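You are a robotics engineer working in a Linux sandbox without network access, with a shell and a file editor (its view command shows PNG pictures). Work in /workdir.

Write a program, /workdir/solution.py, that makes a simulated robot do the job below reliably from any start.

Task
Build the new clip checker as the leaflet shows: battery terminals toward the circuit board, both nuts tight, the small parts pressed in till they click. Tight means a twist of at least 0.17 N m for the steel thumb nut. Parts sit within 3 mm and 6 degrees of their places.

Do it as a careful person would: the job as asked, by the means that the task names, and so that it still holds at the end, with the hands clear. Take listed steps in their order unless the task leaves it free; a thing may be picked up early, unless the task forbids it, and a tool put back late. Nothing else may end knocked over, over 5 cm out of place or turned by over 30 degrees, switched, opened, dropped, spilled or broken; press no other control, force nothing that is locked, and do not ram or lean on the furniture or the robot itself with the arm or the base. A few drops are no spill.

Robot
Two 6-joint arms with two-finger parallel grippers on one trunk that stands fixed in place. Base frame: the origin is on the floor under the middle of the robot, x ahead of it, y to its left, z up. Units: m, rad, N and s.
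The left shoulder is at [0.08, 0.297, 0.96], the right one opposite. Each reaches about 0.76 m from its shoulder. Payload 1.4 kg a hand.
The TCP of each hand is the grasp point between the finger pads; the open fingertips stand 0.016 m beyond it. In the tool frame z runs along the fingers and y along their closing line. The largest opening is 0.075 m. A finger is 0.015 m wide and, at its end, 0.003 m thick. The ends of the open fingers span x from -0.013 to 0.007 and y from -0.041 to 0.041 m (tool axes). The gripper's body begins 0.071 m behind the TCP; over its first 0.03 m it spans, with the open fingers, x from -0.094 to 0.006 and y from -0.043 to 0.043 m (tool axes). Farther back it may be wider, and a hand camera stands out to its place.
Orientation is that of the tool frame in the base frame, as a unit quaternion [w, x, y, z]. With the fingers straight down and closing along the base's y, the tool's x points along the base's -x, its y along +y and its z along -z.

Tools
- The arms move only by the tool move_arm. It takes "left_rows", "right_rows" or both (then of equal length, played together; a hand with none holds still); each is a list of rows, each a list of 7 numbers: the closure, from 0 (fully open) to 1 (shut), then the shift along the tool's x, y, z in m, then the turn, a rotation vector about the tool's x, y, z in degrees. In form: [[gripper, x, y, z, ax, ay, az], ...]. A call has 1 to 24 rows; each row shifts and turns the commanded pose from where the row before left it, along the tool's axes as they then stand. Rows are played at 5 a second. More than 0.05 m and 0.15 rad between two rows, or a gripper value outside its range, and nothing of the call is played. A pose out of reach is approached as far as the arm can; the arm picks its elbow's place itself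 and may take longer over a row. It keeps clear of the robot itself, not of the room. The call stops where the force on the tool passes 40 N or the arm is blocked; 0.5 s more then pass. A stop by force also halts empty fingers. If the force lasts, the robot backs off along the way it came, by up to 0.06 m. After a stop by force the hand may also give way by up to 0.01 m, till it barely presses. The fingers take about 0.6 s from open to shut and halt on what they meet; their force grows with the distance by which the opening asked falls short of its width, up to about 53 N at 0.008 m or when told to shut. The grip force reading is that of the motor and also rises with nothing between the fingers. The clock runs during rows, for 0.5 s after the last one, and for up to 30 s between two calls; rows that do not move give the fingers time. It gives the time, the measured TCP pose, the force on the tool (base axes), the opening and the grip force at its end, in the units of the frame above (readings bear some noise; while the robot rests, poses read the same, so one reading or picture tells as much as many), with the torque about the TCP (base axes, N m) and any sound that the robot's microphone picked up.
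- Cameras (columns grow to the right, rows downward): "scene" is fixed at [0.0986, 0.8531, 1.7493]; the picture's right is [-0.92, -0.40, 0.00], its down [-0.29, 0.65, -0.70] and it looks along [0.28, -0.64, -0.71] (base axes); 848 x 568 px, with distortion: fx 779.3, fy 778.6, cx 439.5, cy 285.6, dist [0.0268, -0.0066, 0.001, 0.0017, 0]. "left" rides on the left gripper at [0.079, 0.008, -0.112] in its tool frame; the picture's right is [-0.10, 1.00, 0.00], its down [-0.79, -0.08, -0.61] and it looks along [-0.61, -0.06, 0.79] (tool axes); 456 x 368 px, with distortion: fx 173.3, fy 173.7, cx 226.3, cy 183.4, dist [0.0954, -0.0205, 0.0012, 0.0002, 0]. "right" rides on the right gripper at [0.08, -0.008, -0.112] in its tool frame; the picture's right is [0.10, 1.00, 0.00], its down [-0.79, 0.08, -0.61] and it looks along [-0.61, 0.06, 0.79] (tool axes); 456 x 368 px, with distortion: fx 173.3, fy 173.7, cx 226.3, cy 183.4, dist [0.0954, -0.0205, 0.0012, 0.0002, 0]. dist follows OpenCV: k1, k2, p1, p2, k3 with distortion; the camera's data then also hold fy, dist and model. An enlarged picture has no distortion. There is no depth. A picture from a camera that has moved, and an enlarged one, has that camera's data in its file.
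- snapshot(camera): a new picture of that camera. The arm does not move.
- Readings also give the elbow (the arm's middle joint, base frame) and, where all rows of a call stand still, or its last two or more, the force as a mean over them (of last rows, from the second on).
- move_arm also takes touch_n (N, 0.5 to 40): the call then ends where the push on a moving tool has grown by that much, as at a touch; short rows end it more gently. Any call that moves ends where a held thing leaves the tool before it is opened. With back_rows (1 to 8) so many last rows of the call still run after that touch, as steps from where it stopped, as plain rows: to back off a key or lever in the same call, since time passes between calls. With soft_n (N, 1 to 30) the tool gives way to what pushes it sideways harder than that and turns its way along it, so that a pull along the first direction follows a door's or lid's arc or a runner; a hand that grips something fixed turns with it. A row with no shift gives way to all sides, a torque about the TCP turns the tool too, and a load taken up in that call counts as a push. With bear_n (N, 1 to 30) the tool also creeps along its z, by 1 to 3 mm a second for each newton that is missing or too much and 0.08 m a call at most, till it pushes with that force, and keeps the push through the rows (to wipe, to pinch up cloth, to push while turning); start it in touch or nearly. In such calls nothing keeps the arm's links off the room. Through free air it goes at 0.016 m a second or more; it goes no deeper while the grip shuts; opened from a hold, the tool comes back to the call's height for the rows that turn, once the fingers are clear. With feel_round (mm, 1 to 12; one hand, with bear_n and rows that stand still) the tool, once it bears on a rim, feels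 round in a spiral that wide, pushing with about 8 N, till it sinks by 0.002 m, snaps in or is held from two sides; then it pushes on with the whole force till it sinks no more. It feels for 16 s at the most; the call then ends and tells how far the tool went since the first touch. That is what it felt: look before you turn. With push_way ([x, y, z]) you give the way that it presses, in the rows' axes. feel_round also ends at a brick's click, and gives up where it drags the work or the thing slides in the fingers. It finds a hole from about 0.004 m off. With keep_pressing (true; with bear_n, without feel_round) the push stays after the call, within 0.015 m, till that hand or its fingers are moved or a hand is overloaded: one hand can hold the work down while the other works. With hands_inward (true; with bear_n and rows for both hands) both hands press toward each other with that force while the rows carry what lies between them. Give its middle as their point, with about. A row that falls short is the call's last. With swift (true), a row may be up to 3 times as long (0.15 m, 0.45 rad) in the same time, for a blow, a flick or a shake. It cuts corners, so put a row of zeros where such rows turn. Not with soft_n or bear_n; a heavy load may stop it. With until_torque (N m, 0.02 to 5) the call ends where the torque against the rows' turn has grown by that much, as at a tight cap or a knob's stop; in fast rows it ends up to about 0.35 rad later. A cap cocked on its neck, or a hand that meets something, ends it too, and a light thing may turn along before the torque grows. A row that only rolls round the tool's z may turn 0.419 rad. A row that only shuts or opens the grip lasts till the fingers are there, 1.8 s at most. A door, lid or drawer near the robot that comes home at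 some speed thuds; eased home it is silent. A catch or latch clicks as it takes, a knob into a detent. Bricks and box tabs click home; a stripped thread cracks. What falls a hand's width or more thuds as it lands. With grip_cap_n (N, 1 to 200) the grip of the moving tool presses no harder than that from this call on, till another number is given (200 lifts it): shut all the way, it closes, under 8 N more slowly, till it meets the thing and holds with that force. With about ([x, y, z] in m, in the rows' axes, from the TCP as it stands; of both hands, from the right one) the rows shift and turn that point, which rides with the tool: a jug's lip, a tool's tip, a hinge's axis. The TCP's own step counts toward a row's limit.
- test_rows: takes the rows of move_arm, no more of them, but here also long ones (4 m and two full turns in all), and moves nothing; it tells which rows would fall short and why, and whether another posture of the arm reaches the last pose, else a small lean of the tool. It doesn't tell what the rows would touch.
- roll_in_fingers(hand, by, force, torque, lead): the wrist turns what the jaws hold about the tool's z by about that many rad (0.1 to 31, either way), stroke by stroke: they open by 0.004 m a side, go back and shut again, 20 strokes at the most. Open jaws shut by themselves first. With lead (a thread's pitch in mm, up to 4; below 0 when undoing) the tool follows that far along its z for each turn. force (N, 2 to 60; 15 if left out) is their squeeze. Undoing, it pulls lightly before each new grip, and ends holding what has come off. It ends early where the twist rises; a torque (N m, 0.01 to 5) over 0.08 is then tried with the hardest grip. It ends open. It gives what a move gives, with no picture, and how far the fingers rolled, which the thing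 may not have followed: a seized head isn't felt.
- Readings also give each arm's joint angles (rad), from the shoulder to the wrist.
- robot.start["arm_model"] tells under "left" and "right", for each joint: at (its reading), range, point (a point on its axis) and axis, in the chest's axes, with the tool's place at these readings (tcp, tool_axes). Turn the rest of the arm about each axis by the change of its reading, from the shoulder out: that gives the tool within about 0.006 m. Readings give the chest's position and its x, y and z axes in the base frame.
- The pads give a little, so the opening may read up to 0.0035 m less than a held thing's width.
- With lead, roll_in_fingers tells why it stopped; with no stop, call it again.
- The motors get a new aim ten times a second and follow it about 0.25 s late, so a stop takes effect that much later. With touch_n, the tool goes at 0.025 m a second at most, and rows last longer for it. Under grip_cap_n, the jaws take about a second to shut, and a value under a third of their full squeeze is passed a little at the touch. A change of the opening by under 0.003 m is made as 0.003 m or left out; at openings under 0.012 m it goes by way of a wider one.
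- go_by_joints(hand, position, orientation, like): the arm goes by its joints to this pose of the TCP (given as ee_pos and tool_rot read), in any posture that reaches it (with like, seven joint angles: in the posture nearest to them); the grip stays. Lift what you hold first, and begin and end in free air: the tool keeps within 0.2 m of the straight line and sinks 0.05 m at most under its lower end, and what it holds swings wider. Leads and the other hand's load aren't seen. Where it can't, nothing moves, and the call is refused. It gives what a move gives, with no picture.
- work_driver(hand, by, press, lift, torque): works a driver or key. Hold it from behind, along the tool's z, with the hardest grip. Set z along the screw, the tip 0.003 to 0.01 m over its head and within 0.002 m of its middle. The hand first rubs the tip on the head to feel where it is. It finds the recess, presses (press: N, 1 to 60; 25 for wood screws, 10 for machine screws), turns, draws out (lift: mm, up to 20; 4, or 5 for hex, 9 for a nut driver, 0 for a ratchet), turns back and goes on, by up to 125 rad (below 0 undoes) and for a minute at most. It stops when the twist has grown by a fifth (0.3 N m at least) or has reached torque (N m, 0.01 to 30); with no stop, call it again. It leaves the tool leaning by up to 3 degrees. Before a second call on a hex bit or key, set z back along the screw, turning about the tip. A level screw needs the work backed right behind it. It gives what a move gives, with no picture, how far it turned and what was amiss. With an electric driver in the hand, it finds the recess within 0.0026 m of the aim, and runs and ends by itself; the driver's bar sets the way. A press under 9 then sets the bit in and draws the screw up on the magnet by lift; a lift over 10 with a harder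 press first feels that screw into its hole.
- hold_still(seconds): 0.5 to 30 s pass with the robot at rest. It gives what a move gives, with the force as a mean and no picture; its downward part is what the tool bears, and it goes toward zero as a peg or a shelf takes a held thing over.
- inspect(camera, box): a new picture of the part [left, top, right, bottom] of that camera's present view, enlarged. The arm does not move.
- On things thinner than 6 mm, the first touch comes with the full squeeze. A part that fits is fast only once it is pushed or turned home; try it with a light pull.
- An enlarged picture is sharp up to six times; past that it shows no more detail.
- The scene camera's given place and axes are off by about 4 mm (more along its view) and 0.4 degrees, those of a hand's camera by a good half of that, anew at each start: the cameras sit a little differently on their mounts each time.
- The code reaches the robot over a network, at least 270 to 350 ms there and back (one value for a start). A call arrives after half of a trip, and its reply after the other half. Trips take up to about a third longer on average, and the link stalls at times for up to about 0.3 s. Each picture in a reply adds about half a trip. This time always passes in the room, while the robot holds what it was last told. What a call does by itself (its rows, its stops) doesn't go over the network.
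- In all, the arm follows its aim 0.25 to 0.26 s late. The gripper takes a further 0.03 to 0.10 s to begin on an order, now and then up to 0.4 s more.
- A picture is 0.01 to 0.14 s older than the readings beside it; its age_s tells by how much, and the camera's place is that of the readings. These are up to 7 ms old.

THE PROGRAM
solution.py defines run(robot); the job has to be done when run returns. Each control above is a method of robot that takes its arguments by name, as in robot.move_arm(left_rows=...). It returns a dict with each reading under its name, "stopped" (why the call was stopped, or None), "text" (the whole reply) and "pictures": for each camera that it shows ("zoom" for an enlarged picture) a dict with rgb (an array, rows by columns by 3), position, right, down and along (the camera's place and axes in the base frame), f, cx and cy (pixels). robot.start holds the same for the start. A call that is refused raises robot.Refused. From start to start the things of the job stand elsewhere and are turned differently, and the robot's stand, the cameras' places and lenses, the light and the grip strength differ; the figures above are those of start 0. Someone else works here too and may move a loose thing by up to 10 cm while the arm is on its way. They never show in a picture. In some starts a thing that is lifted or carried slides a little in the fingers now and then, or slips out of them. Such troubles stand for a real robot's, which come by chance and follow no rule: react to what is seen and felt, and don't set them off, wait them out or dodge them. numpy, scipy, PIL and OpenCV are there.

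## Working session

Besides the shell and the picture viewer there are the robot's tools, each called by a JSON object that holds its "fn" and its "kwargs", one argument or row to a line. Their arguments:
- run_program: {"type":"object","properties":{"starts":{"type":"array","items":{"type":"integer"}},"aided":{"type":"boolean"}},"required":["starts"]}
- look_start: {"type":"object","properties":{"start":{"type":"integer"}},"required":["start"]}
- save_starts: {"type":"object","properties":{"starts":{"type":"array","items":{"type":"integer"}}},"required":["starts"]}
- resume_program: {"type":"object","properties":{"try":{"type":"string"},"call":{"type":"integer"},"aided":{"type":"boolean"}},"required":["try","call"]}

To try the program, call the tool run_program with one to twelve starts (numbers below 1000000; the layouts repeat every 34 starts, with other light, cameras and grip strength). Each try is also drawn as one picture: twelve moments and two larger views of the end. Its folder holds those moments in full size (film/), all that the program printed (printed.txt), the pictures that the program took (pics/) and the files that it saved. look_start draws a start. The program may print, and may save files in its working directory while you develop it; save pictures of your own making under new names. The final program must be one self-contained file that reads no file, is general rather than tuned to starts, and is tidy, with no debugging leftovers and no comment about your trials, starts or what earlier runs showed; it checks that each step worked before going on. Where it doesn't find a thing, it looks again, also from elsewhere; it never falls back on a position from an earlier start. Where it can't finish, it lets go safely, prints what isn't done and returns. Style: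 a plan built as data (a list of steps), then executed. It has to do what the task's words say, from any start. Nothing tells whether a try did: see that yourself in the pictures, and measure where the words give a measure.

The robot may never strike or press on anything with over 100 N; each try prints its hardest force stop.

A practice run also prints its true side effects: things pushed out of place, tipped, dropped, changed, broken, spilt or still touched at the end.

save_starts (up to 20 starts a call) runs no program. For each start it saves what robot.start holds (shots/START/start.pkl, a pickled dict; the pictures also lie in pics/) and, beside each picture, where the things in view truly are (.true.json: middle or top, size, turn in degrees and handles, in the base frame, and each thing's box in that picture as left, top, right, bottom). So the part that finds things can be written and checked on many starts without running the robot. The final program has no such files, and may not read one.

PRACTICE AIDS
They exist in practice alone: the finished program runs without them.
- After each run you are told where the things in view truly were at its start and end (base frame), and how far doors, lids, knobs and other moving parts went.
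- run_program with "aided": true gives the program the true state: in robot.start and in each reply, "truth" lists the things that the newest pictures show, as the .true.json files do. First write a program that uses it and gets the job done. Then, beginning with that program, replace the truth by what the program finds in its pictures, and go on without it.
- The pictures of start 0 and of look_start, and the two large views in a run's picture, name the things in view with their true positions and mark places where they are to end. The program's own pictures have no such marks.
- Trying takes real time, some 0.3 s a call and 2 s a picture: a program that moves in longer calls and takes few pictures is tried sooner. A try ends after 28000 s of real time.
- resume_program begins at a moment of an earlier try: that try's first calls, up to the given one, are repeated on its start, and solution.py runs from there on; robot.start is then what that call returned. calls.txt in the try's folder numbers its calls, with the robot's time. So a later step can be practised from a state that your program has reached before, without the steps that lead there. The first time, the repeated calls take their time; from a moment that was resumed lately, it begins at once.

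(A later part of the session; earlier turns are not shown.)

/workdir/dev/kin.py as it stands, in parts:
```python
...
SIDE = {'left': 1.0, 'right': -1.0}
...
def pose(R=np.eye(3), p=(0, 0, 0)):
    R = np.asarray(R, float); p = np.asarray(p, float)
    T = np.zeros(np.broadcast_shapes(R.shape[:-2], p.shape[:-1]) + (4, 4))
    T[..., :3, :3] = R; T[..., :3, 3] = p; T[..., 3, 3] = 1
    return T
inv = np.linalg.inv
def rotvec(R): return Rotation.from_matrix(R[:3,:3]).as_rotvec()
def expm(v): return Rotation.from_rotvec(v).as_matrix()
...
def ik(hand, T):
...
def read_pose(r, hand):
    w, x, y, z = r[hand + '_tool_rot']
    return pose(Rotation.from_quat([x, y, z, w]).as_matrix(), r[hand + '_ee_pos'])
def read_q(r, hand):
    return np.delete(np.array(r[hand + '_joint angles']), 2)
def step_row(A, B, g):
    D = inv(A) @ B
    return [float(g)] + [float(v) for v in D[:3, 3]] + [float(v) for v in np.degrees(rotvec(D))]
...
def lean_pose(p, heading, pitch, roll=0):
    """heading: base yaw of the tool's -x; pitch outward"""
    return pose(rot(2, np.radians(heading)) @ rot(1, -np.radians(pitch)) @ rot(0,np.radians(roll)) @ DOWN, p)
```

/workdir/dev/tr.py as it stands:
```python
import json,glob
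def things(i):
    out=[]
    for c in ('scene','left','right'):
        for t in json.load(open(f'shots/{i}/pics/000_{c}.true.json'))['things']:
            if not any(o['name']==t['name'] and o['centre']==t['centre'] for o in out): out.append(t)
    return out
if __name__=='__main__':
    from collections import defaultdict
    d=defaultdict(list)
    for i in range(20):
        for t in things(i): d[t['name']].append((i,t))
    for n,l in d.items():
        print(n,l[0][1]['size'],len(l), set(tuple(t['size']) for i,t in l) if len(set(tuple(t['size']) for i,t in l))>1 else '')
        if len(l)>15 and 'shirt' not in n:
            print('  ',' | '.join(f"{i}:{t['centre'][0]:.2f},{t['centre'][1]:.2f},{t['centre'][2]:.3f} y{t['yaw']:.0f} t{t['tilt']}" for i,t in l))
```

```bash
cd /workdir; for s in 1 3; do stat -c '%y %n' runs/005_start$s/solution.py runs/005_start$s/printed.txt runs/005_start$s/film.png; done; head -42 runs/005_start1/printed.txt | cut -c1-160
```

```text
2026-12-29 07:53:43.979690745 +0000 runs/005_start1/solution.py
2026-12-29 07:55:06.097424460 +0000 runs/005_start1/printed.txt
1970-01-01 00:00:00.000000000 +0000 runs/005_start1/film.png
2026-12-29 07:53:43.900812889 +0000 runs/005_start3/solution.py
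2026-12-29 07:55:05.334085474 +0000 runs/005_start3/printed.txt
1970-01-01 00:00:00.000000000 +0000 runs/005_start3/film.png
go         clk1.1 real1.2 cmd [0. 0. 0.] err [-1.2  -0.5  -2.2  -0.13  0.44  0.17] dq [ 0.81  3.69  1.7   0.19 -4.12  4.55] F [-6.6, 4.2, -2.2] None
hold       clk3.1 real1.8 cmd [0. 0. 0.] err [-0.8  -0.7  -1.4  -0.17  0.34  0.28] dq [ 0.81  3.69 -0.3   0.19 -4.12  4.55] F [-0.3, 0.6, -0.5] None
hold       clk6.9 real4.1 cmd [0. 0. 0.] err [-0.6  -0.7  -1.3  -0.17  0.34  0.28] dq [ 0.81  3.69 -0.3   0.19 -4.12  4.55] F [-1.7, -0.1, -0.3] None
zero       clk8.0 real1.5 cmd [0. 0. 0.] err [-0.6  -0.6  -1.4  -0.17  0.34  0.28] dq [ 0.81  3.69 -0.3   0.19 -4.12  4.55] F [-1.3, -0.3, -0.3] None
zero       clk9.0 real1.1 cmd [0. 0. 0.] err [-0.6  -0.6  -1.3  -0.17  0.34  0.28] dq [ 0.81  3.69 -0.3   0.19 -4.12  4.55] F [-0.6, 0.0, -0.5] None
zero       clk10.0 real1.1 cmd [0. 0. 0.] err [-0.6  -0.6  -1.3  -0.17  0.34  0.28] dq [ 0.81  3.69 -0.3   0.19 -4.12  4.55] F [0.1, 0.5, -0.6] None
+y1        clk11.1 real1.0 cmd [0. 1. 0.] err [ 0.   -1.   -1.4  -0.17  0.34  0.28] dq [-1.06  5.49 -3.09  1.21 -3.57  5.6 ] F [-1.0, 0.3, 0.0] None
+y1        clk12.2 real1.0 cmd [0. 2. 0.] err [-0.1  -2.2  -0.9  -0.16  0.32  0.14] dq [ 3.07  6.28 -5.86  2.23 -3.02  5.66] F [0.8, -1.0, -1.8] None
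+y1        clk13.2 real1.5 cmd [0. 3. 0.] err [ 0.4  -2.   -1.2  -0.17  0.34  0.28] dq [ 2.21  9.07 -8.62  3.24 -2.47  5.73] F [0.5, -2.2, 0.8] None
+y1        clk14.2 real1.2 cmd [0. 4. 0.] err [-0.4  -1.4  -1.8  -0.03  0.42  0.29] dq [ 2.35  9.85 -7.36  4.23 -1.92  5.8 ] F [2.0, -1.3, 0.5] None
+y1        clk15.3 real0.9 cmd [0. 5. 0.] err [ 0.   -1.7  -2.   -0.03  0.42  0.29] dq [ 0.5  11.61 -8.08  5.22 -1.36  6.88] F [1.7, -1.9, -0.3] None
+y1        clk16.3 real1.0 cmd [0. 6. 0.] err [-0.5  -0.3  -2.4   0.12  0.51  0.19] dq [-0.35  9.37 -5.79  4.2  -2.8   2.96] F [3.9, -3.5, -0.5] None
-y1        clk17.3 real1.3 cmd [0. 5. 0.] err [-0.7   0.2  -2.6   0.12  0.51  0.19] dq [-0.5   9.61 -3.08  3.22 -1.36  2.88] F [2.2, -1.0, 0.2] None
-y1        clk18.4 real1.4 cmd [0. 4. 0.] err [-0.8   0.9  -2.7   0.12  0.51  0.19] dq [-2.65  7.85 -0.36  2.23 -1.92  0.8 ] F [0.4, -0.7, -0.1] None
-y1        clk19.4 real1.1 cmd [0. 3. 0.] err [-0.7   0.9  -2.1   0.13  0.5   0.08] dq [-1.79  6.07 -1.62  3.24 -2.47 -1.27] F [-1.7, 0.5, -0.9] None
-y1        clk20.5 real1.2 cmd [0. 2. 0.] err [-0.7   1.4  -1.8   0.12  0.37 -0.05] dq [-3.93  4.28  0.14  2.23 -3.02 -1.34] F [-1.0, 1.0, -0.7] None
-y1        clk21.5 real1.1 cmd [0. 1. 0.] err [-0.7   0.9  -0.9   0.01  0.4  -0.07] dq [-2.06  2.49 -1.09  3.21 -3.57 -1.4 ] F [-1.8, 1.0, -0.6] None
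-y1        clk22.6 real1.1 cmd [0. 0. 0.] err [-0.7   1.9  -0.8   0.01  0.4  -0.07] dq [-4.19  0.69  1.7   2.19 -4.12 -3.45] F [-1.8, 1.9, -0.6] None
-y1        clk23.6 real1.7 cmd [ 0. -1.  0.] err [-0.9   1.9  -0.8  -0.03  0.29  0.05] dq [-5.31 -1.13  4.51  1.16 -4.67 -2.5 ] F [-0.9, 1.6, 0.0] None
-y1        clk24.6 real1.4 cmd [ 0. -2.  0.] err [ 0.2   2.1   0.4  -0.17  0.2   0.04] dq [-7.43 -2.95  2.33  2.12 -5.22 -4.55] F [-1.1, 1.9, -1.4] None
+x1        clk25.7 real1.4 cmd [ 1. -2.  0.] err [ 0.3   1.4   0.6  -0.19  0.09  0.04] dq [-6.25 -3.18  0.34  1.36 -4.91 -3.41] F [-0.4, 0.4, -1.7] None
+x1        clk26.8 real1.3 cmd [ 2. -2.  0.] err [ 0.8   1.    1.   -0.22 -0.02  0.04] dq [-5.07 -0.42 -1.63 -0.41 -4.61 -4.27] F [-8.0, 4.7, -0.9] None
+x1        clk27.8 real1.1 cmd [ 3. -2.  0.] err [ 0.4   0.3   1.   -0.2  -0.02 -0.07] dq [-3.89 -2.67 -1.57  1.81 -4.3  -3.13] F [-2.0, 1.4, 0.0] None
+x1        clk28.9 real1.4 cmd [ 4. -2.  0.] err [ 0.5   0.5   1.2  -0.22 -0.02  0.04] dq [-3.72 -1.92 -1.5   2.01 -4.   -2.  ] F [-5.1, 1.8, -0.9] None
+x1        clk30.0 real1.3 cmd [ 5. -2.  0.] err [ 0.3   0.2   1.4  -0.22 -0.02  0.04] dq [-2.56 -2.19 -2.4   1.2  -3.7  -0.87] F [-1.4, 1.3, -0.1] None
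+x1        clk31.1 real1.3 cmd [ 6. -2.  0.] err [-0.7   0.2   1.4  -0.22 -0.02  0.04] dq [-1.4  -5.46  2.72 -0.63 -3.4   0.25] F [-2.3, 1.8, -0.3] None
-x1        clk32.1 real1.2 cmd [ 5. -2.  0.] err [ 0.3   0.2   1.4  -0.22 -0.02  0.04] dq [-2.56 -2.19 -2.4   1.2  -3.7  -0.87] F [-2.7, 1.0, -0.1] None
-x1        clk33.2 real1.2 cmd [ 4. -2.  0.] err [ 1.   -0.3   1.2  -0.22 -0.02  0.04] dq [-2.72  1.08 -7.5   3.01 -4.   -2.  ] F [0.5, -0.4, 2.3] None
-x1        clk34.2 real1.3 cmd [ 3. -2.  0.] err [ 1.7   0.1   0.7  -0.19  0.09  0.04] dq [ -3.89   4.33 -10.57   4.81  -4.3   -3.13] F [0.2, -0.8, -0.6] None
-x1        clk35.3 real1.1 cmd [ 2. -2.  0.] err [ 0.6   0.7  -1.1  -0.01  0.4   0.04] dq [-5.07  7.58 -8.63  6.59 -4.61 -4.27] F [1.4, 0.1, -0.4] None
-x1        clk36.3 real1.2 cmd [ 1. -2.  0.] err [ 0.5   1.2  -1.8   0.06  0.63 -0.05] dq [-6.25  9.82 -8.66  7.36 -4.91 -3.41] F [3.1, -0.6, -0.1] None
-x1        clk37.4 real1.3 cmd [ 0. -2.  0.] err [ 0.5   0.8  -2.    0.05  0.64  0.06] dq [-3.43 11.05 -9.67 10.12 -5.22 -2.55] F [2.1, 0.4, -0.2] None
-x1        clk38.5 real1.4 cmd [-1. -2.  0.] err [ 0.1   1.4  -1.3   0.05  0.64  0.06] dq [-4.62  9.28 -7.66 10.86 -5.52 -3.7 ] F [8.2, -4.9, -0.5] None
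-x1        clk39.6 real1.1 cmd [-2. -2.  0.] err [-0.1   0.9  -2.7   0.05  0.64  0.06] dq [-3.82 10.5  -5.63  6.59 -5.83 -2.85] F [3.7, -1.3, -0.4] None
+z1        clk40.6 real0.9 cmd [-2. -2.  1.] err [-0.2   0.8  -2.2  -0.09  0.55  0.05] dq [-3.82  7.66 -3.26  3.07 -5.83 -1.85] F [-1.1, 0.8, -2.7] None
+z1        clk41.7 real1.4 cmd [-2. -2.  2.] err [-0.1   0.9  -3.3  -0.09  0.55  0.05] dq [-3.82  8.8  -0.88 -0.46 -5.83 -2.85] F [1.5, -0.7, -1.3] None
+z1        clk42.8 real1.6 cmd [-2. -2.  3.] err [-0.7   1.1  -3.8   0.05  0.64  0.06] dq [-3.82  8.93  1.52  0.   -5.83 -2.85] F [-0.5, -0.3, -1.6] None
+z1        clk43.9 real1.3 cmd [-2. -2.  4.] err [-1.2   1.4  -4.8   0.22  0.83 -0.04] dq [-3.82 10.06  1.94 -0.54 -5.83 -2.85] F [0.5, 0.6, -0.3] None
+z1        clk45.0 real1.6 cmd [-2. -2.  5.] err [-0.7   1.1  -4.1   0.08  0.75 -0.05] dq [-3.82 11.16 -0.63  1.92 -5.83 -2.85] F [-0.1, 0.9, -1.6] None
+z1        clk46.0 real1.3 cmd [-2. -2.  6.] err [-0.2   0.8  -4.1   0.08  0.75 -0.05] dq [-3.82 12.26 -2.18  1.38 -5.83 -2.85] F [-0.5, 1.7, -1.7] None
-z1        clk47.1 real1.2 cmd [-2. -2.  5.] err [-0.2   1.   -2.8   0.08  0.75 -0.05] dq [-3.82 11.16 -4.63  4.92 -5.83 -2.85] F [1.3, 0.0, -0.4] None
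-z1        clk48.1 real1.1 cmd [-2. -2.  4.] err [-0.1   0.7  -1.9   0.06  0.63 -0.05] dq [-3.82 10.06 -7.06  8.46 -5.83 -1.85] F [1.3, -1.1, -0.3] None
```

```bash
cd /workdir
cat > dev/exp.py <<'E'
import sys,time,pickle,os; sys.path.insert(0,'/workdir/dev')
from kin import *
np.set_printoptions(precision=2,suppress=True,linewidth=170)
LOG=open('log.txt','a')
def log(*a): print(*a,file=LOG,flush=True)
def cam_pose(p): return pose(np.c_[p['right'],p['down'],p['along']],p['position'])
class Rig:
    def __init__(s,robot):
        s.robot=robot; s.r=robot.start; s.cmd={}; s.g={'left':0,'right':0}; s.n=0; s.data=[]
        s.mount={h:inv(read_pose(s.r,h))@cam_pose(s.r['pictures'][h]) for h in SIDE}
        s.pics=s.r['pictures']
    def jump(s,h,T):
        x,y,z,w=Rotation.from_matrix(T[:3,:3]).as_quat()
        s.r=s.robot.go_by_joints(hand=h,position=[float(v) for v in T[:3,3]],orientation=[w,x,y,z]); s.cmd[h]=T.copy()
    def play(s,h,Ts,g=None,**k):
        if g is not None: s.g[h]=g
        for i in range(0,len(Ts),24):
            rows=[]
            for T in Ts[i:i+24]:
                rows.append(step_row(s.cmd[h],T,s.g[h])); s.cmd[h]=T.copy()
            s.r=s.robot.move_arm(**{h+'_rows':rows},**k)
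            if s.r['stopped']: log('STOP',s.r['stopped']); break
        return s.r
    def line(s,h,B,step=0.04,A=None):
        A=s.cmd[h] if A is None else A; w=rotvec(inv(A)@B)
        n=int(max(np.linalg.norm(B[:3,3]-A[:3,3])/step,np.linalg.norm(w)/0.14))+1
        return [pose(A[:3,:3]@expm(w*t),A[:3,3]+(B[:3,3]-A[:3,3])*t) for t in np.arange(1,n+1)/n]
    def go(s,h,B,**k): return s.play(h,s.line(h,B),**k)
    def shot(s,cam,p=None,radius=None,tag='',box=None):
        c=s.pics[cam]
        if p is not None:
            C=cam_pose(c) if cam=='scene' else read_pose(s.r,cam)@s.mount[cam]
            v=inv(C)@np.r_[p,1]; x,y=v[:2]/v[2]; r2=x*x+y*y; k=1+c['dist'][0]*r2+c['dist'][1]*r2*r2
            u,w=c['cx']+c['f']*x*k,c['cy']+c['f']*y*k; H,W=c['rgb'].shape[:2]
            b=max(c['f']*radius/v[2],H/12); a=b*W/H
            a=min(a,W/2);b=min(b,H/2)
            u=np.clip(u,a,W-a);w=np.clip(w,b,H-b)
            box=[int(u-a),int(w-b),int(u+a),int(w+b)]
        z=s.robot.inspect(camera=cam,box=box)['pictures']['zoom']
        d=dict(z,cam=cam,tag=tag,box=box,r={k:v for k,v in s.r.items() if k not in('pictures','text')},cmd=dict(s.cmd))
        s.data.append(d); pickle.dump(s.data,open('data.pkl','wb'))
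        return d
    def view(s,h,p,dist,heading,pitch,roll=0,aim=12):
        R=lean_pose([0,0,0],heading,pitch,roll)[:3,:3]
        d=R@np.array([-np.sin(np.radians(aim)),0,np.cos(np.radians(aim))])
        return pose(R,np.array(p)-d*dist-R@s.mount[h][:3,3])
E
cat > solution.py <<'E'
import sys; sys.path.insert(0,'/workdir/dev')
from exp import *
def run(robot):
    R=Rig(robot)
    truth={}
    park={'left':lean_pose([0.22,0.55,1.0],50,0),'right':lean_pose([0.22,-0.55,1.0],-50,0)}
    for h in SIDE: R.jump(h,park[h])
    th=robot.snapshot(camera='scene')['truth']+[t for t in robot.start['truth']]
    T=[]
    for t in th:
        if 'shirt' not in t['name'] and not any(o['centre']==t['centre'] for o in T): T.append(t)
    pickle.dump(T,open('truth.pkl','wb'))
    mid=[t['centre'][:2] for t in th if t['name']=='checker case']
    if mid: cx,cy=mid[0]
    else:
        c=[t['centre'] for t in th if t['name']=='folded blue t-shirt'][0]; cx,cy=c[0]+0.06,c[1]+0.379
    T=[t for t in T if t['name'] not in('checker case','assembly board')]+[dict(name='checker case',centre=[cx,cy,0.77],size=[.16,.12,.05])]
    for t in T: R.shot('scene',t['centre'],max(t['size'])*0.6,t['name'])
    for h in SIDE:
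        for t in sorted(T,key=lambda t:t['centre'][0]):
            p=t['centre']; big=max(t['size'])>0.08
            if (p[1]>cy)!=(h=='left') and t['name']!='checker case': continue
            az=np.degrees(np.arctan2(p[1]-0.3*SIDE[h],p[0]-0.06)); n=0
            for hd,pt,aim in [(0,0,8),(50*SIDE[h],10,22),(-50*SIDE[h],10,22),(0,25,22),(0,35,22)]:
                V=R.view(h,p,0.21 if big else 0.2,az+hd,pt,0,aim)
                if V[2,3]<0.835: V[2,3]=0.835
                if ik(h,V)[1]<0.05 or n>=(4 if big else 2): continue
                n+=1
                R.go(h,V); R.r=robot.hold_still(seconds=0.5)
                R.shot(h,p,max(t['size'])*0.7+0.01,t['name'])
                if big: R.shot(h,tag='full',box=[0,0,456,368])
        R.go(h,park[h])
E
```

```text
(no output)
```

{"fn": "run_program", "kwargs": {
  "starts": [1,8,13,4],
  "aided": true
}}

```text
start 1: the program crashed; ended at 11 s after 17 calls; force stops 0; side effects: none; picture: runs/006_start1/film.png
truly, at the start (base frame, m): ballast block middle [0.239, -0.073, 0.753], turned 37.0 degrees; block battery middle [0.485, -0.082, 0.758], turned -179.0 degrees; circuit board middle [0.578, -0.037, 0.757], turned 34.0 degrees; checker panel middle [0.472, 0.213, 0.757], turned 0.0 degrees; plug-in relay middle [0.519, -0.195, 0.759], turned -10.0 degrees; buzzer middle [0.353, -0.129, 0.758], turned 144.0 degrees; test nest middle [0.297, 0.199, 0.761], turned 92.0 degrees; rocker unit middle [0.361, 0.063, 0.759], turned -136.0 degrees; test key top middle [0.268, 0.107, 0.758], turned -20.0 degrees; orange lamp lens middle [0.283, -0.145, 0.757], turned 151.0 degrees; green lamp lens middle [0.584, -0.252, 0.747], turned 131.0 degrees; red lamp lens middle [0.398,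 -0.167, 0.757], turned -23.0 degrees; steel thumb nut middle [0.491, 0.299, 0.747], turned 174.0 degrees; steel thumb nut middle [0.346, 0.171, 0.757], turned 126.0 degrees; folded blue t-shirt middle [0.397, -0.349, 0.77], turned -89.0 degrees; folded green t-shirt middle [0.403, -0.344, 0.75], turned -91.0 degrees
truly, at the end (base frame, m): ballast block middle [0.239, -0.073, 0.753], turned 37.0 degrees; block battery middle [0.485, -0.082, 0.758], turned -179.0 degrees; circuit board middle [0.578, -0.037, 0.757], turned 34.0 degrees; checker panel middle [0.472, 0.213, 0.757], turned 0.0 degrees; plug-in relay middle [0.519, -0.195, 0.759], turned -10.0 degrees; buzzer middle [0.353, -0.129, 0.758], turned 144.0 degrees; test nest middle [0.297, 0.199, 0.761], turned 92.0 degrees; rocker unit middle [0.361, 0.063, 0.759], turned -136.0 degrees; test key top middle [0.268, 0.107, 0.758], turned -20.0 degrees; orange lamp lens middle [0.283, -0.145, 0.757], turned 151.0 degrees; green lamp lens middle [0.584, -0.252, 0.747], turned 131.0 degrees; red lamp lens middle [0.398, -0.167, 0.757], turned -23.0 degrees; steel thumb nut middle [0.491, 0.299, 0.747], turned 174.0 degrees; steel thumb nut middle [0.346, 0.171, 0.757], turned 126.0 degrees; sample box right lid wing middle [0.302, 0.683, 0.741], turned to 0.0 degrees (shut 90.0, open 0.0); sample box lid flap middle [0.402, 0.591, 0.741], turned to 0.0 degrees (shut 90.0, open 0.0)
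truly, parts that move: sample box lid flap turns from 90 (shut) to 0 (open) degrees: 0 at the start, 0 to 0 on the way, 0 at the end; sample box right lid wing turns from 90 (shut) to 0 (open) degrees: 0 at the start, 0 to 0 on the way, 0 at the end
Traceback (most recent call last):
  File "solution.py", line 18, in run
    for t in T: R.shot('scene',t['centre'],max(t['size'])*0.6,t['name'])
                                               ~^^^^^^^^
KeyError: 'size'

start 8: the program crashed; ended at 4 s after 3 calls; force stops 0; side effects: none; picture: runs/006_start8/film.png
truly, at the start (base frame, m): ballast block middle [0.245, 0.074, 0.754], turned -4.0 degrees; block battery middle [0.303, 0.143, 0.758], turned 65.0 degrees; circuit board middle [0.497, -0.008, 0.759], turned -90.0 degrees; checker panel middle [0.45, 0.336, 0.757], turned 0.0 degrees; plug-in relay middle [0.356, 0.001, 0.759], turned 149.0 degrees; buzzer middle [0.589, -0.124, 0.748], turned -95.0 degrees; test nest middle [0.544, 0.113, 0.761], turned 92.0 degrees; rocker unit middle [0.349, 0.145, 0.759], turned -90.0 degrees; test key top middle [0.247, 0.027, 0.748], turned -76.0 degrees; orange lamp lens middle [0.285, -0.047, 0.757], turned 92.0 degrees; green lamp lens middle [0.586, 0.054, 0.747], turned -51.0 degrees; red lamp lens middle [0.243, -0.061, 0.747], turned -105.0 degrees; steel thumb nut middle [0.265, 0.245, 0.757], turned -105.0 degrees; steel thumb nut middle [0.29, 0.417, 0.747], turned 24.0 degrees; orange t-shirt middle [0.41, 0.501, 0.77], its own corners (two of the hem, then the upper outer ends) [[0.357, 0.483, 0.741], [0.369, 0.546, 0.741], [0.398, 0.598, 0.741], [0.456, 0.48, 0.745]], the middle of its top edge [0.4, 0.554, 0.771], 21% lying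 open; assembly board middle [0.412, 0.13, 0.751], turned -90.0 degrees
truly, at the end (base frame, m): ballast block middle [0.245, 0.074, 0.754], turned -4.0 degrees; block battery middle [0.303, 0.143, 0.758], turned 65.0 degrees; circuit board middle [0.497, -0.008, 0.759], turned -90.0 degrees; checker panel middle [0.45, 0.336, 0.757], turned 0.0 degrees; plug-in relay middle [0.356, 0.001, 0.759], turned 149.0 degrees; buzzer middle [0.589, -0.124, 0.748], turned -95.0 degrees; test nest middle [0.544, 0.113, 0.761], turned 92.0 degrees; rocker unit middle [0.349, 0.145, 0.759], turned -90.0 degrees; test key top middle [0.247, 0.027, 0.748], turned -76.0 degrees; green lamp lens middle [0.586, 0.054, 0.747], turned -51.0 degrees; steel thumb nut middle [0.265, 0.245, 0.757], turned -105.0 degrees; steel thumb nut middle [0.29, 0.417, 0.747], turned 24.0 degrees; orange t-shirt middle [0.41, 0.501, 0.77], its own corners (two of the hem, then the upper outer ends) [[0.357, 0.483, 0.741], [0.369, 0.546, 0.741], [0.398, 0.598, 0.741], [0.456, 0.48, 0.745]], the middle of its top edge [0.4, 0.554, 0.771], 21% lying open; sample box lid flap middle [0.402, 0.691, 0.741], turned to 0.0 degrees (shut 90.0, open 0.0); sample box lid middle [0.402, 0.787, 0.741], turned to 0.0 degrees (shut 90.0, open 0.0); folded blue t-shirt middle [0.397, -0.249, 0.77], turned -89.0 degrees
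truly, parts that move: sample box lid flap turns from 90 (shut) to 0 (open) degrees: 0 at the start, 0 to 0 on the way, 0 at the end; sample box lid turns from 90 (shut) to 0 (open) degrees: 0 at the start, 0 to 0 on the way, 0 at the end
Traceback (most recent call last):
  File "solution.py", line 16, in run
    c=[t['centre'] for t in th if t['name']=='folded blue t-shirt'][0]; cx,cy=c[0]+0.06,c[1]+0.379
      ~~~~~~~~~~~~~~~~~~~~~~~~~~~~~~~~~~~~~~~~~~~~~~~~~~~~~~~~~~~~~^^^
IndexError: list index out of range

start 13: the program crashed; ended at 4 s after 3 calls; force stops 0; side effects: none; picture: runs/006_start13/film.png
truly, at the start (base frame, m): ballast block middle [0.256, 0.064, 0.758], turned 23.0 degrees; block battery middle [0.227, -0.079, 0.758], turned -18.0 degrees; circuit board middle [0.447, -0.058, 0.759], turned -90.0 degrees; checker panel middle [0.506, 0.269, 0.757], turned -26.0 degrees; plug-in relay middle [0.534, -0.013, 0.747], turned -6.0 degrees; buzzer middle [0.191, -0.031, 0.748], turned -124.0 degrees; test nest middle [0.301, 0.008, 0.761], turned -45.0 degrees; rocker unit middle [0.285, 0.247, 0.759], turned -144.0 degrees; test key top middle [0.549, 0.148, 0.748], turned -169.0 degrees; orange lamp lens middle [0.308, 0.072, 0.757], turned -160.0 degrees; green lamp lens middle [0.222, 0.162, 0.757], turned 151.0 degrees; red lamp lens middle [0.306, 0.141, 0.757], turned -98.0 degrees; steel thumb nut middle [0.244, 0.222, 0.757], turned 176.0 degrees; steel thumb nut middle [0.313, 0.188, 0.757], turned -116.0 degrees; assembly board middle [0.362, 0.08, 0.751], turned -90.0 degrees; orange t-shirt middle [0.361, 0.451, 0.77], its own corners (two of the hem, then the upper outer ends) [[0.307, 0.433, 0.741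], [0.319, 0.496, 0.741], [0.348, 0.547, 0.741], [0.407, 0.429, 0.745]], the middle of its top edge [0.35, 0.504, 0.771], 21% lying open
truly, at the end (base frame, m): ballast block middle [0.256, 0.064, 0.758], turned 23.0 degrees; block battery middle [0.227, -0.079, 0.758], turned -18.0 degrees; circuit board middle [0.447, -0.058, 0.759], turned -90.0 degrees; checker panel middle [0.506, 0.269, 0.757], turned -26.0 degrees; plug-in relay middle [0.534, -0.013, 0.747], turned -6.0 degrees; buzzer middle [0.191, -0.031, 0.748], turned -124.0 degrees; test nest middle [0.301, 0.008, 0.761], turned -45.0 degrees; rocker unit middle [0.285, 0.247, 0.759], turned -144.0 degrees; orange lamp lens middle [0.308, 0.072, 0.757], turned -160.0 degrees; green lamp lens middle [0.222, 0.162, 0.757], turned 151.0 degrees; red lamp lens middle [0.306, 0.141, 0.757], turned -98.0 degrees; steel thumb nut middle [0.244, 0.222, 0.757], turned 176.0 degrees; steel thumb nut middle [0.313, 0.188, 0.757], turned -116.0 degrees; orange t-shirt middle [0.361, 0.451, 0.77], its own corners (two of the hem, then the upper outer ends) [[0.307, 0.433, 0.741], [0.319, 0.496, 0.741], [0.348, 0.547, 0.741], [0.407, 0.429, 0.745]], the middle of its top edge [0.35, 0.504, 0.771], 21% lying open; sample box lid flap middle [0.352, 0.641, 0.741], turned to 0.0 degrees (shut 90.0, open 0.0); sample box lid middle [0.352, 0.736, 0.741], turned to 0.0 degrees (shut 90.0, open 0.0)
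truly, parts that move: sample box lid flap turns from 90 (shut) to 0 (open) degrees: 0 at the start, 0 to 0 on the way, 0 at the end; sample box lid turns from 90 (shut) to 0 (open) degrees: 0 at the start, 0 to 0 on the way, 0 at the end
Traceback (most recent call last):
  File "solution.py", line 16, in run
    c=[t['centre'] for t in th if t['name']=='folded blue t-shirt'][0]; cx,cy=c[0]+0.06,c[1]+0.379
      ~~~~~~~~~~~~~~~~~~~~~~~~~~~~~~~~~~~~~~~~~~~~~~~~~~~~~~~~~~~~~^^^
IndexError: list index out of range

start 4: the program crashed; ended at 12 s after 17 calls; force stops 0; side effects: none; picture: runs/006_start4/film.png
truly, at the start (base frame, m): ballast block middle [0.536, -0.11, 0.748], turned 94.0 degrees; block battery middle [0.363, -0.13, 0.758], turned -98.0 degrees; circuit board middle [0.447, -0.058, 0.759], turned -90.0 degrees; checker panel middle [0.442, 0.24, 0.757], turned -174.0 degrees; plug-in relay middle [0.193, 0.181, 0.749], turned 176.0 degrees; buzzer middle [0.221, -0.142, 0.758], turned -76.0 degrees; test nest middle [0.237, 0.344, 0.757], turned 105.0 degrees; rocker unit middle [0.54, 0.082, 0.751], turned 16.0 degrees; test key top middle [0.301, -0.136, 0.758], turned -93.0 degrees; orange lamp lens middle [0.225, 0.115, 0.757], turned 144.0 degrees; green lamp lens middle [0.197, 0.24, 0.749], turned 19.0 degrees; red lamp lens middle [0.577, 0.058, 0.747], turned -140.0 degrees; steel thumb nut middle [0.285, 0.15, 0.757], turned 65.0 degrees; steel thumb nut middle [0.265, -0.042, 0.757], turned -42.0 degrees; assembly board middle [0.362, 0.08, 0.751], turned -90.0 degrees; checker case middle [0.407, 0.08, 0.777], turned -90.0 degrees
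truly, at the end (base frame, m): ballast block middle [0.536, -0.11, 0.748], turned 94.0 degrees; block battery middle [0.363, -0.13, 0.758], turned -98.0 degrees; circuit board middle [0.447, -0.058, 0.759], turned -90.0 degrees; checker panel middle [0.442, 0.24, 0.757], turned -174.0 degrees; plug-in relay middle [0.193, 0.181, 0.749], turned 176.0 degrees; test nest middle [0.237, 0.344, 0.757], turned 105.0 degrees; rocker unit middle [0.54, 0.082, 0.751], turned 16.0 degrees; test key top middle [0.301, -0.136, 0.758], turned -93.0 degrees; orange lamp lens middle [0.225, 0.115, 0.757], turned 144.0 degrees; green lamp lens middle [0.197, 0.24, 0.749], turned 19.0 degrees; red lamp lens middle [0.577, 0.058, 0.747], turned -140.0 degrees; steel thumb nut middle [0.285, 0.15, 0.757], turned 65.0 degrees; steel thumb nut middle [0.265, -0.042, 0.757], turned -42.0 degrees; orange t-shirt middle [0.361, 0.451, 0.77], its own corners (two of the hem, then the upper outer ends) [[0.307, 0.433, 0.741], [0.319, 0.496, 0.741], [0.348, 0.547, 0.741], [0.407, 0.429, 0.745]], the middle of its top edge [0.35, 0.504, 0.771], 21% lying open; sample box lid flap middle [0.352, 0.641, 0.741], turned to 0.0 degrees (shut 90.0, open 0.0); sample box right lid wing middle [0.252, 0.733, 0.741], turned to 0.0 degrees (shut 90.0, open 0.0)
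truly, parts that move: sample box lid flap turns from 90 (shut) to 0 (open) degrees: 0 at the start, 0 to 0 on the way, 0 at the end; sample box right lid wing turns from 90 (shut) to 0 (open) degrees: 0 at the start, 0 to 0 on the way, 0 at the end
Traceback (most recent call last):
  File "solution.py", line 18, in run
    for t in T: R.shot('scene',t['centre'],max(t['size'])*0.6,t['name'])
                                               ~^^^^^^^^
KeyError: 'size'
```

```bash
cd /workdir; cat >> dev/tr.py <<'E'
E
python3 - <<'E'
import re
s=open('/workdir/dev/tr.py').read().split("if __name__")[0].replace("f'shots/","f'/workdir/shots/")
s+='''
OFF={'checker case':(0,0),'assembly board':(0.045,0),'folded blue t-shirt':(0.06,0.379),'folded green t-shirt':(0.054,0.374),'orange t-shirt':(0.047,-0.371)}
def case_xy(th):
    for t in th:
        if t['name'] in OFF:
            x,y=t['centre'][0]+OFF[t['name']][0],t['centre'][1]+OFF[t['name']][1]
            return round(round((x-0.457)/0.05)*0.05+0.457,3),round(round((y-0.03)/0.05)*0.05+0.03,3)
PARTS=['ballast block','block battery','circuit board','checker panel','plug-in relay','buzzer','test nest','rocker unit','test key top','orange lamp lens','green lamp lens','red lamp lens','steel thumb nut']
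def parts(i): return [t for t in things(i) if t['name'] in PARTS]
def start_no():
    import os
    return int(os.getcwd().split('start')[-1])
'''
open('/workdir/dev/tr.py','w').write(s)
E
cat > dev/mock.py <<'E'
import sys,pickle,os,runpy; sys.path.insert(0,'/workdir/dev')
from kin import *
class Mock:
    class Refused(Exception): pass
    def __init__(s,i):
        s.start=pickle.load(open(f'/workdir/shots/{i}/start.pkl','rb')); s.T={h:read_pose(s.start,h) for h in SIDE}; s.n=0; s.rows=0; s.pics=0; s.g={h:0 for h in SIDE}
    def reply(s):
        s.n+=1; r=dict(s.start,pictures={})
        for h in SIDE:
            x,y,z,w=Rotation.from_matrix(s.T[h][:3,:3]).as_quat(); r[h+'_ee_pos']=list(s.T[h][:3,3]); r[h+'_tool_rot']=[w,x,y,z]
            q,m=ik(h,s.T[h]); r[h+'_joint angles']=list(np.insert(q,2,0)); r[h+'_gripper_width']=0.075*(1-s.g[h])
        return r
    def go_by_joints(s,hand,position,orientation,**k):
        w,x,y,z=orientation; s.T[hand]=pose(Rotation.from_quat([x,y,z,w]).as_matrix(),position); assert ik(hand,s.T[hand])[1]>0; return s.reply()
    def move_arm(s,**k):
        for h in SIDE:
            rows=k.get(h+'_rows',[]); assert len(rows)<=24
            for r in rows:
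                assert np.linalg.norm(r[1:4])<=0.05 and np.radians(np.linalg.norm(r[4:]))<=0.15,r
                s.T[h]=s.T[h]@pose(expm(np.radians(r[4:])),r[1:4]); s.rows+=1; s.g[h]=r[0]
                if ik(h,s.T[h])[1]<-0.02: print('unreachable',h,s.T[h][:3,3],ik(h,s.T[h])[0])
        return s.reply()
    def hold_still(s,seconds): return s.reply()
    def inspect(s,camera,box): s.pics+=1; return dict(pictures={'zoom':s.start['pictures'][camera]})
    def snapshot(s,camera): s.pics+=1; return dict(pictures={camera:s.start['pictures'][camera]})
if __name__=='__main__':
    for i in sys.argv[1:]:
        os.makedirs(f'/tmp/mock_start{i}',exist_ok=True); os.chdir(f'/tmp/mock_start{i}')
        m=Mock(int(i)); runpy.run_path('/workdir/solution.py')['run'](m); print(i,'calls',m.n,'rows',m.rows,'pics',m.pics)
E
python3 - <<'E'
s=open('/workdir/solution.py').read()
a=s.index("    th=robot.snapshot"); b=s.index("    for t in T: R.shot")
s=s[:a]+"""    import tr
    cx,cy=tr.case_xy(tr.things(tr.start_no()))
    T=tr.parts(tr.start_no())+[dict(name='checker case',centre=[cx,cy,0.77],size=[.16,.12,.05])]
"""+s[b:]
open('/workdir/solution.py','w').write(s)
import sys;sys.path.insert(0,'/workdir/dev');import tr
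print([tr.case_xy(tr.things(i)) for i in range(20)])
E
python3 dev/mock.py 1 8 13 4 2>&1 | tail -20
```

```text
[(0.507, 0.08), (0.457, 0.03), (0.457, 0.08), (0.457, 0.08), (0.407, 0.08), (0.557, 0.03), (0.557, 0.08), (0.407, 0.03), (0.457, 0.13), (0.507, 0.13), (0.407, -0.02), (0.457, 0.08), (0.507, -0.07), (0.407, 0.08), (0.507, 0.08), (0.457, -0.02), (0.407, -0.02), (0.507, 0.03), (0.457, 0.13), (0.507, 0.03)]
1 calls 80 rows 323 pics 67
8 calls 74 rows 265 pics 63
13 calls 84 rows 339 pics 71
4 calls 82 rows 343 pics 70
```

{"fn": "run_program", "kwargs": {
  "starts": [1,8,13,4]
}}

```text
start 1: the program ran to its end; ended at 190 s after 147 calls; force stops 0; side effects: none; picture: runs/007_start1/film.png
truly, at the start (base frame, m): ballast block middle [0.239, -0.073, 0.753], turned 37.0 degrees; block battery middle [0.485, -0.082, 0.758], turned -179.0 degrees; circuit board middle [0.578, -0.037, 0.757], turned 34.0 degrees; checker panel middle [0.472, 0.213, 0.757], turned 0.0 degrees; plug-in relay middle [0.519, -0.195, 0.759], turned -10.0 degrees; buzzer middle [0.353, -0.129, 0.758], turned 144.0 degrees; test nest middle [0.297, 0.199, 0.761], turned 92.0 degrees; rocker unit middle [0.361, 0.063, 0.759], turned -136.0 degrees; test key top middle [0.268, 0.107, 0.758], turned -20.0 degrees; orange lamp lens middle [0.283, -0.145, 0.757], turned 151.0 degrees; green lamp lens middle [0.584, -0.252, 0.747], turned 131.0 degrees; red lamp lens middle [0.398, -0.167, 0.757], turned -23.0 degrees; steel thumb nut middle [0.491, 0.299, 0.747], turned 174.0 degrees; steel thumb nut middle [0.346, 0.171, 0.757], turned 126.0 degrees; folded blue t-shirt middle [0.397, -0.349, 0.77], turned -89.0 degrees; folded green t-shirt middle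 [0.403, -0.344, 0.75], turned -91.0 degrees
truly, at the end (base frame, m): ballast block middle [0.239, -0.073, 0.753], turned 37.0 degrees; block battery middle [0.485, -0.082, 0.758], turned -179.0 degrees; circuit board middle [0.578, -0.037, 0.757], turned 34.0 degrees; checker panel middle [0.472, 0.213, 0.757], turned 0.0 degrees; plug-in relay middle [0.519, -0.195, 0.759], turned -10.0 degrees; buzzer middle [0.353, -0.129, 0.758], turned 144.0 degrees; test nest middle [0.297, 0.199, 0.761], turned 92.0 degrees; rocker unit middle [0.361, 0.063, 0.759], turned -136.0 degrees; test key top middle [0.268, 0.107, 0.758], turned -20.0 degrees; orange lamp lens middle [0.361, -0.182, 0.757], turned 9.0 degrees; green lamp lens middle [0.584, -0.252, 0.747], turned 131.0 degrees; red lamp lens middle [0.398, -0.167, 0.757], turned -23.0 degrees; steel thumb nut middle [0.491, 0.299, 0.747], turned 174.0 degrees; steel thumb nut middle [0.346, 0.171, 0.757], turned 126.0 degrees; sample box right lid wing middle [0.302, 0.683, 0.741], turned to 0.0 degrees (shut 90.0, open 0.0); sample box lid flap middle [0.402, 0.591, 0.741], turned to 0.0 degrees (shut 90.0, open 0.0)
truly, parts that move: sample box lid flap turns from 90 (shut) to 0 (open) degrees: 0 at the start, 0 to 0 on the way, 0 at the end; sample box right lid wing turns from 90 (shut) to 0 (open) degrees: 0 at the start, 0 to 0 on the way, 0 at the end

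start 8: the program ran to its end; ended at 158 s after 137 calls; force stops 0; side effects: none; picture: runs/007_start8/film.png
truly, at the start (base frame, m): ballast block middle [0.245, 0.074, 0.754], turned -4.0 degrees; block battery middle [0.303, 0.143, 0.758], turned 65.0 degrees; circuit board middle [0.497, -0.008, 0.759], turned -90.0 degrees; checker panel middle [0.45, 0.336, 0.757], turned 0.0 degrees; plug-in relay middle [0.356, 0.001, 0.759], turned 149.0 degrees; buzzer middle [0.589, -0.124, 0.748], turned -95.0 degrees; test nest middle [0.544, 0.113, 0.761], turned 92.0 degrees; rocker unit middle [0.349, 0.145, 0.759], turned -90.0 degrees; test key top middle [0.247, 0.027, 0.748], turned -76.0 degrees; orange lamp lens middle [0.285, -0.047, 0.757], turned 92.0 degrees; green lamp lens middle [0.586, 0.054, 0.747], turned -51.0 degrees; red lamp lens middle [0.243, -0.061, 0.747], turned -105.0 degrees; steel thumb nut middle [0.265, 0.245, 0.757], turned -105.0 degrees; steel thumb nut middle [0.29, 0.417, 0.747], turned 24.0 degrees; orange t-shirt middle [0.41, 0.501, 0.77], its own corners (two of the hem, then the upper outer ends) [[0.357, 0.483, 0.741], [0.369, 0.546, 0.741], [0.398, 0.598, 0.741], [0.456, 0.48, 0.745]], the middle of its top edge [0.4, 0.554, 0.771], 21% lying open; assembly board middle [0.412, 0.13, 0.751], turned -90.0 degrees
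truly, at the end (base frame, m): ballast block middle [0.245, 0.074, 0.754], turned -4.0 degrees; block battery middle [0.303, 0.143, 0.758], turned 65.0 degrees; circuit board middle [0.497, -0.008, 0.759], turned -90.0 degrees; checker panel middle [0.45, 0.336, 0.757], turned 0.0 degrees; plug-in relay middle [0.356, 0.001, 0.759], turned 149.0 degrees; buzzer middle [0.589, -0.124, 0.748], turned -95.0 degrees; test nest middle [0.544, 0.113, 0.761], turned 92.0 degrees; rocker unit middle [0.349, 0.145, 0.759], turned -90.0 degrees; test key top middle [0.247, 0.027, 0.748], turned -76.0 degrees; green lamp lens middle [0.586, 0.054, 0.747], turned -51.0 degrees; steel thumb nut middle [0.265, 0.245, 0.757], turned -105.0 degrees; steel thumb nut middle [0.29, 0.417, 0.747], turned 24.0 degrees; orange t-shirt middle [0.41, 0.501, 0.77], its own corners (two of the hem, then the upper outer ends) [[0.357, 0.483, 0.741], [0.369, 0.546, 0.741], [0.398, 0.598, 0.741], [0.456, 0.48, 0.745]], the middle of its top edge [0.4, 0.554, 0.771], 21% lying open; sample box lid flap middle [0.402, 0.691, 0.741], turned to 0.0 degrees (shut 90.0, open 0.0); sample box lid middle [0.402, 0.787, 0.741], turned to 0.0 degrees (shut 90.0, open 0.0); folded blue t-shirt middle [0.397, -0.249, 0.77], turned -89.0 degrees
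truly, parts that move: sample box lid flap turns from 90 (shut) to 0 (open) degrees: 0 at the start, 0 to 0 on the way, 0 at the end; sample box lid turns from 90 (shut) to 0 (open) degrees: 0 at the start, 0 to 0 on the way, 0 at the end

start 13: the program ran to its end; ended at 187 s after 155 calls; force stops 0; side effects: none; picture: runs/007_start13/film.png
truly, at the start (base frame, m): ballast block middle [0.256, 0.064, 0.758], turned 23.0 degrees; block battery middle [0.227, -0.079, 0.758], turned -18.0 degrees; circuit board middle [0.447, -0.058, 0.759], turned -90.0 degrees; checker panel middle [0.506, 0.269, 0.757], turned -26.0 degrees; plug-in relay middle [0.534, -0.013, 0.747], turned -6.0 degrees; buzzer middle [0.191, -0.031, 0.748], turned -124.0 degrees; test nest middle [0.301, 0.008, 0.761], turned -45.0 degrees; rocker unit middle [0.285, 0.247, 0.759], turned -144.0 degrees; test key top middle [0.549, 0.148, 0.748], turned -169.0 degrees; orange lamp lens middle [0.308, 0.072, 0.757], turned -160.0 degrees; green lamp lens middle [0.222, 0.162, 0.757], turned 151.0 degrees; red lamp lens middle [0.306, 0.141, 0.757], turned -98.0 degrees; steel thumb nut middle [0.244, 0.222, 0.757], turned 176.0 degrees; steel thumb nut middle [0.313, 0.188, 0.757], turned -116.0 degrees; assembly board middle [0.362, 0.08, 0.751], turned -90.0 degrees; orange t-shirt middle [0.361, 0.451, 0.77], its own corners (two of the hem, then the upper outer ends) [[0.307, 0.433, 0.741], [0.319, 0.496, 0.741], [0.348, 0.547, 0.741], [0.407, 0.429, 0.745]], the middle of its top edge [0.35, 0.504, 0.771], 21% lying open
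truly, at the end (base frame, m): ballast block middle [0.256, 0.064, 0.758], turned 23.0 degrees; block battery middle [0.227, -0.079, 0.758], turned -18.0 degrees; circuit board middle [0.447, -0.058, 0.759], turned -90.0 degrees; checker panel middle [0.506, 0.269, 0.757], turned -26.0 degrees; plug-in relay middle [0.534, -0.013, 0.747], turned -6.0 degrees; buzzer middle [0.191, -0.031, 0.748], turned -124.0 degrees; test nest middle [0.301, 0.008, 0.761], turned -45.0 degrees; rocker unit middle [0.285, 0.247, 0.759], turned -144.0 degrees; test key top middle [0.549, 0.148, 0.748], turned -169.0 degrees; orange lamp lens middle [0.308, 0.072, 0.757], turned -160.0 degrees; green lamp lens middle [0.222, 0.162, 0.757], turned 151.0 degrees; red lamp lens middle [0.306, 0.141, 0.757], turned -98.0 degrees; steel thumb nut middle [0.244, 0.222, 0.757], turned 176.0 degrees; steel thumb nut middle [0.313, 0.188, 0.757], turned -116.0 degrees; orange t-shirt middle [0.361, 0.451, 0.77], its own corners (two of the hem, then the upper outer ends) [[0.307, 0.433, 0.741], [0.319, 0.496, 0.741], [0.348, 0.547, 0.741], [0.407, 0.429, 0.745]], the middle of its top edge [0.35, 0.504, 0.771], 21% lying open; sample box lid flap middle [0.352, 0.641, 0.741], turned to 0.0 degrees (shut 90.0, open 0.0)
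truly, parts that move: sample box lid flap turns from 90 (shut) to 0 (open) degrees: 0 at the start, 0 to 0 on the way, 0 at the end

start 4: the program ran to its end; ended at 204 s after 152 calls; force stops 0; side effects: none; picture: runs/007_start4/film.png
truly, at the start (base frame, m): ballast block middle [0.536, -0.11, 0.748], turned 94.0 degrees; block battery middle [0.363, -0.13, 0.758], turned -98.0 degrees; circuit board middle [0.447, -0.058, 0.759], turned -90.0 degrees; checker panel middle [0.442, 0.24, 0.757], turned -174.0 degrees; plug-in relay middle [0.193, 0.181, 0.749], turned 176.0 degrees; buzzer middle [0.221, -0.142, 0.758], turned -76.0 degrees; test nest middle [0.237, 0.344, 0.757], turned 105.0 degrees; rocker unit middle [0.54, 0.082, 0.751], turned 16.0 degrees; test key top middle [0.301, -0.136, 0.758], turned -93.0 degrees; orange lamp lens middle [0.225, 0.115, 0.757], turned 144.0 degrees; green lamp lens middle [0.197, 0.24, 0.749], turned 19.0 degrees; red lamp lens middle [0.577, 0.058, 0.747], turned -140.0 degrees; steel thumb nut middle [0.285, 0.15, 0.757], turned 65.0 degrees; steel thumb nut middle [0.265, -0.042, 0.757], turned -42.0 degrees; assembly board middle [0.362, 0.08, 0.751], turned -90.0 degrees; checker case middle [0.407, 0.08, 0.777], turned -90.0 degrees
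truly, at the end (base frame, m): ballast block middle [0.536, -0.11, 0.748], turned 94.0 degrees; block battery middle [0.363, -0.13, 0.758], turned -98.0 degrees; circuit board middle [0.447, -0.058, 0.759], turned -90.0 degrees; checker panel middle [0.442, 0.24, 0.757], turned -174.0 degrees; plug-in relay middle [0.193, 0.181, 0.749], turned 176.0 degrees; test nest middle [0.237, 0.344, 0.757], turned 105.0 degrees; rocker unit middle [0.54, 0.082, 0.751], turned 16.0 degrees; test key top middle [0.301, -0.136, 0.758], turned -93.0 degrees; orange lamp lens middle [0.225, 0.115, 0.757], turned 144.0 degrees; green lamp lens middle [0.197, 0.24, 0.749], turned 19.0 degrees; red lamp lens middle [0.577, 0.058, 0.747], turned -140.0 degrees; steel thumb nut middle [0.285, 0.15, 0.757], turned 65.0 degrees; steel thumb nut middle [0.265, -0.042, 0.757], turned -42.0 degrees; orange t-shirt middle [0.361, 0.451, 0.77], its own corners (two of the hem, then the upper outer ends) [[0.307, 0.433, 0.741], [0.319, 0.496, 0.741], [0.348, 0.547, 0.741], [0.407, 0.429, 0.745]], the middle of its top edge [0.35, 0.504, 0.771], 21% lying open; sample box lid flap middle [0.352, 0.641, 0.741], turned to 0.0 degrees (shut 90.0, open 0.0); sample box right lid wing middle [0.252, 0.733, 0.741], turned to 0.0 degrees (shut 90.0, open 0.0)
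truly, parts that move: sample box lid flap turns from 90 (shut) to 0 (open) degrees: 0 at the start, 0 to 0 on the way, 0 at the end; sample box right lid wing turns from 90 (shut) to 0 (open) degrees: 0 at the start, 0 to 0 on the way, 0 at the end
```

```bash
cd /workdir
cat > dev/cs.py <<'E'
import pickle,sys,numpy as np,cv2
def load(runs=('007_start1','007_start8','007_start13','007_start4')):
    D=[]
    for r in runs:
        for i,d in enumerate(pickle.load(open(f'/workdir/runs/{r}/data.pkl','rb'))): d['id']=f"{r.split('start')[1]}:{i}"; D.append(d)
    return D
def sheet(ims,fn,cols=5,w=380,h=310,labels=None):
    rows=(len(ims)+cols-1)//cols; S=np.zeros((rows*h,cols*w,3),np.uint8)
    for i,im in enumerate(ims):
        s=min(w/im.shape[1],h/im.shape[0]); im=cv2.resize(im,None,fx=s,fy=s,interpolation=cv2.INTER_AREA if s<1 else cv2.INTER_CUBIC)[:h,:w]
        y,x=i//cols*h,i%cols*w; S[y:y+im.shape[0],x:x+im.shape[1]]=im
        if labels: cv2.putText(S,str(labels[i]),(x+3,y+14),0,0.5,(255,255,0),1)
    cv2.imwrite(fn,S[...,::-1])
E
python3 - <<'E'
import sys;sys.path.insert(0,'dev')
from cs import *
D=load()
def crop(d):
    im=d['rgb'];H,W=im.shape[:2]
    im=(255*(im/255.)**0.7).astype(np.uint8)
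    if d['cam']=='scene': return im[H//2-130:H//2+130,W//2-150:W//2+150]
    return im[H//2-130:H//2+130,W//2-150:W//2+150]
for name,tags in [('a',['steel thumb nut','rocker unit']),('b',['buzzer','test key top','test nest']),('c',['block battery','green lamp lens','plug-in relay'])]:
    L=[d for t in tags for d in D if d['tag']==t]
    sheet([crop(d) for d in L],f'dev/p_{name}.png',cols=8,w=240,h=208,labels=[d['id'] for d in L])
E
```

```text
(no output)
```

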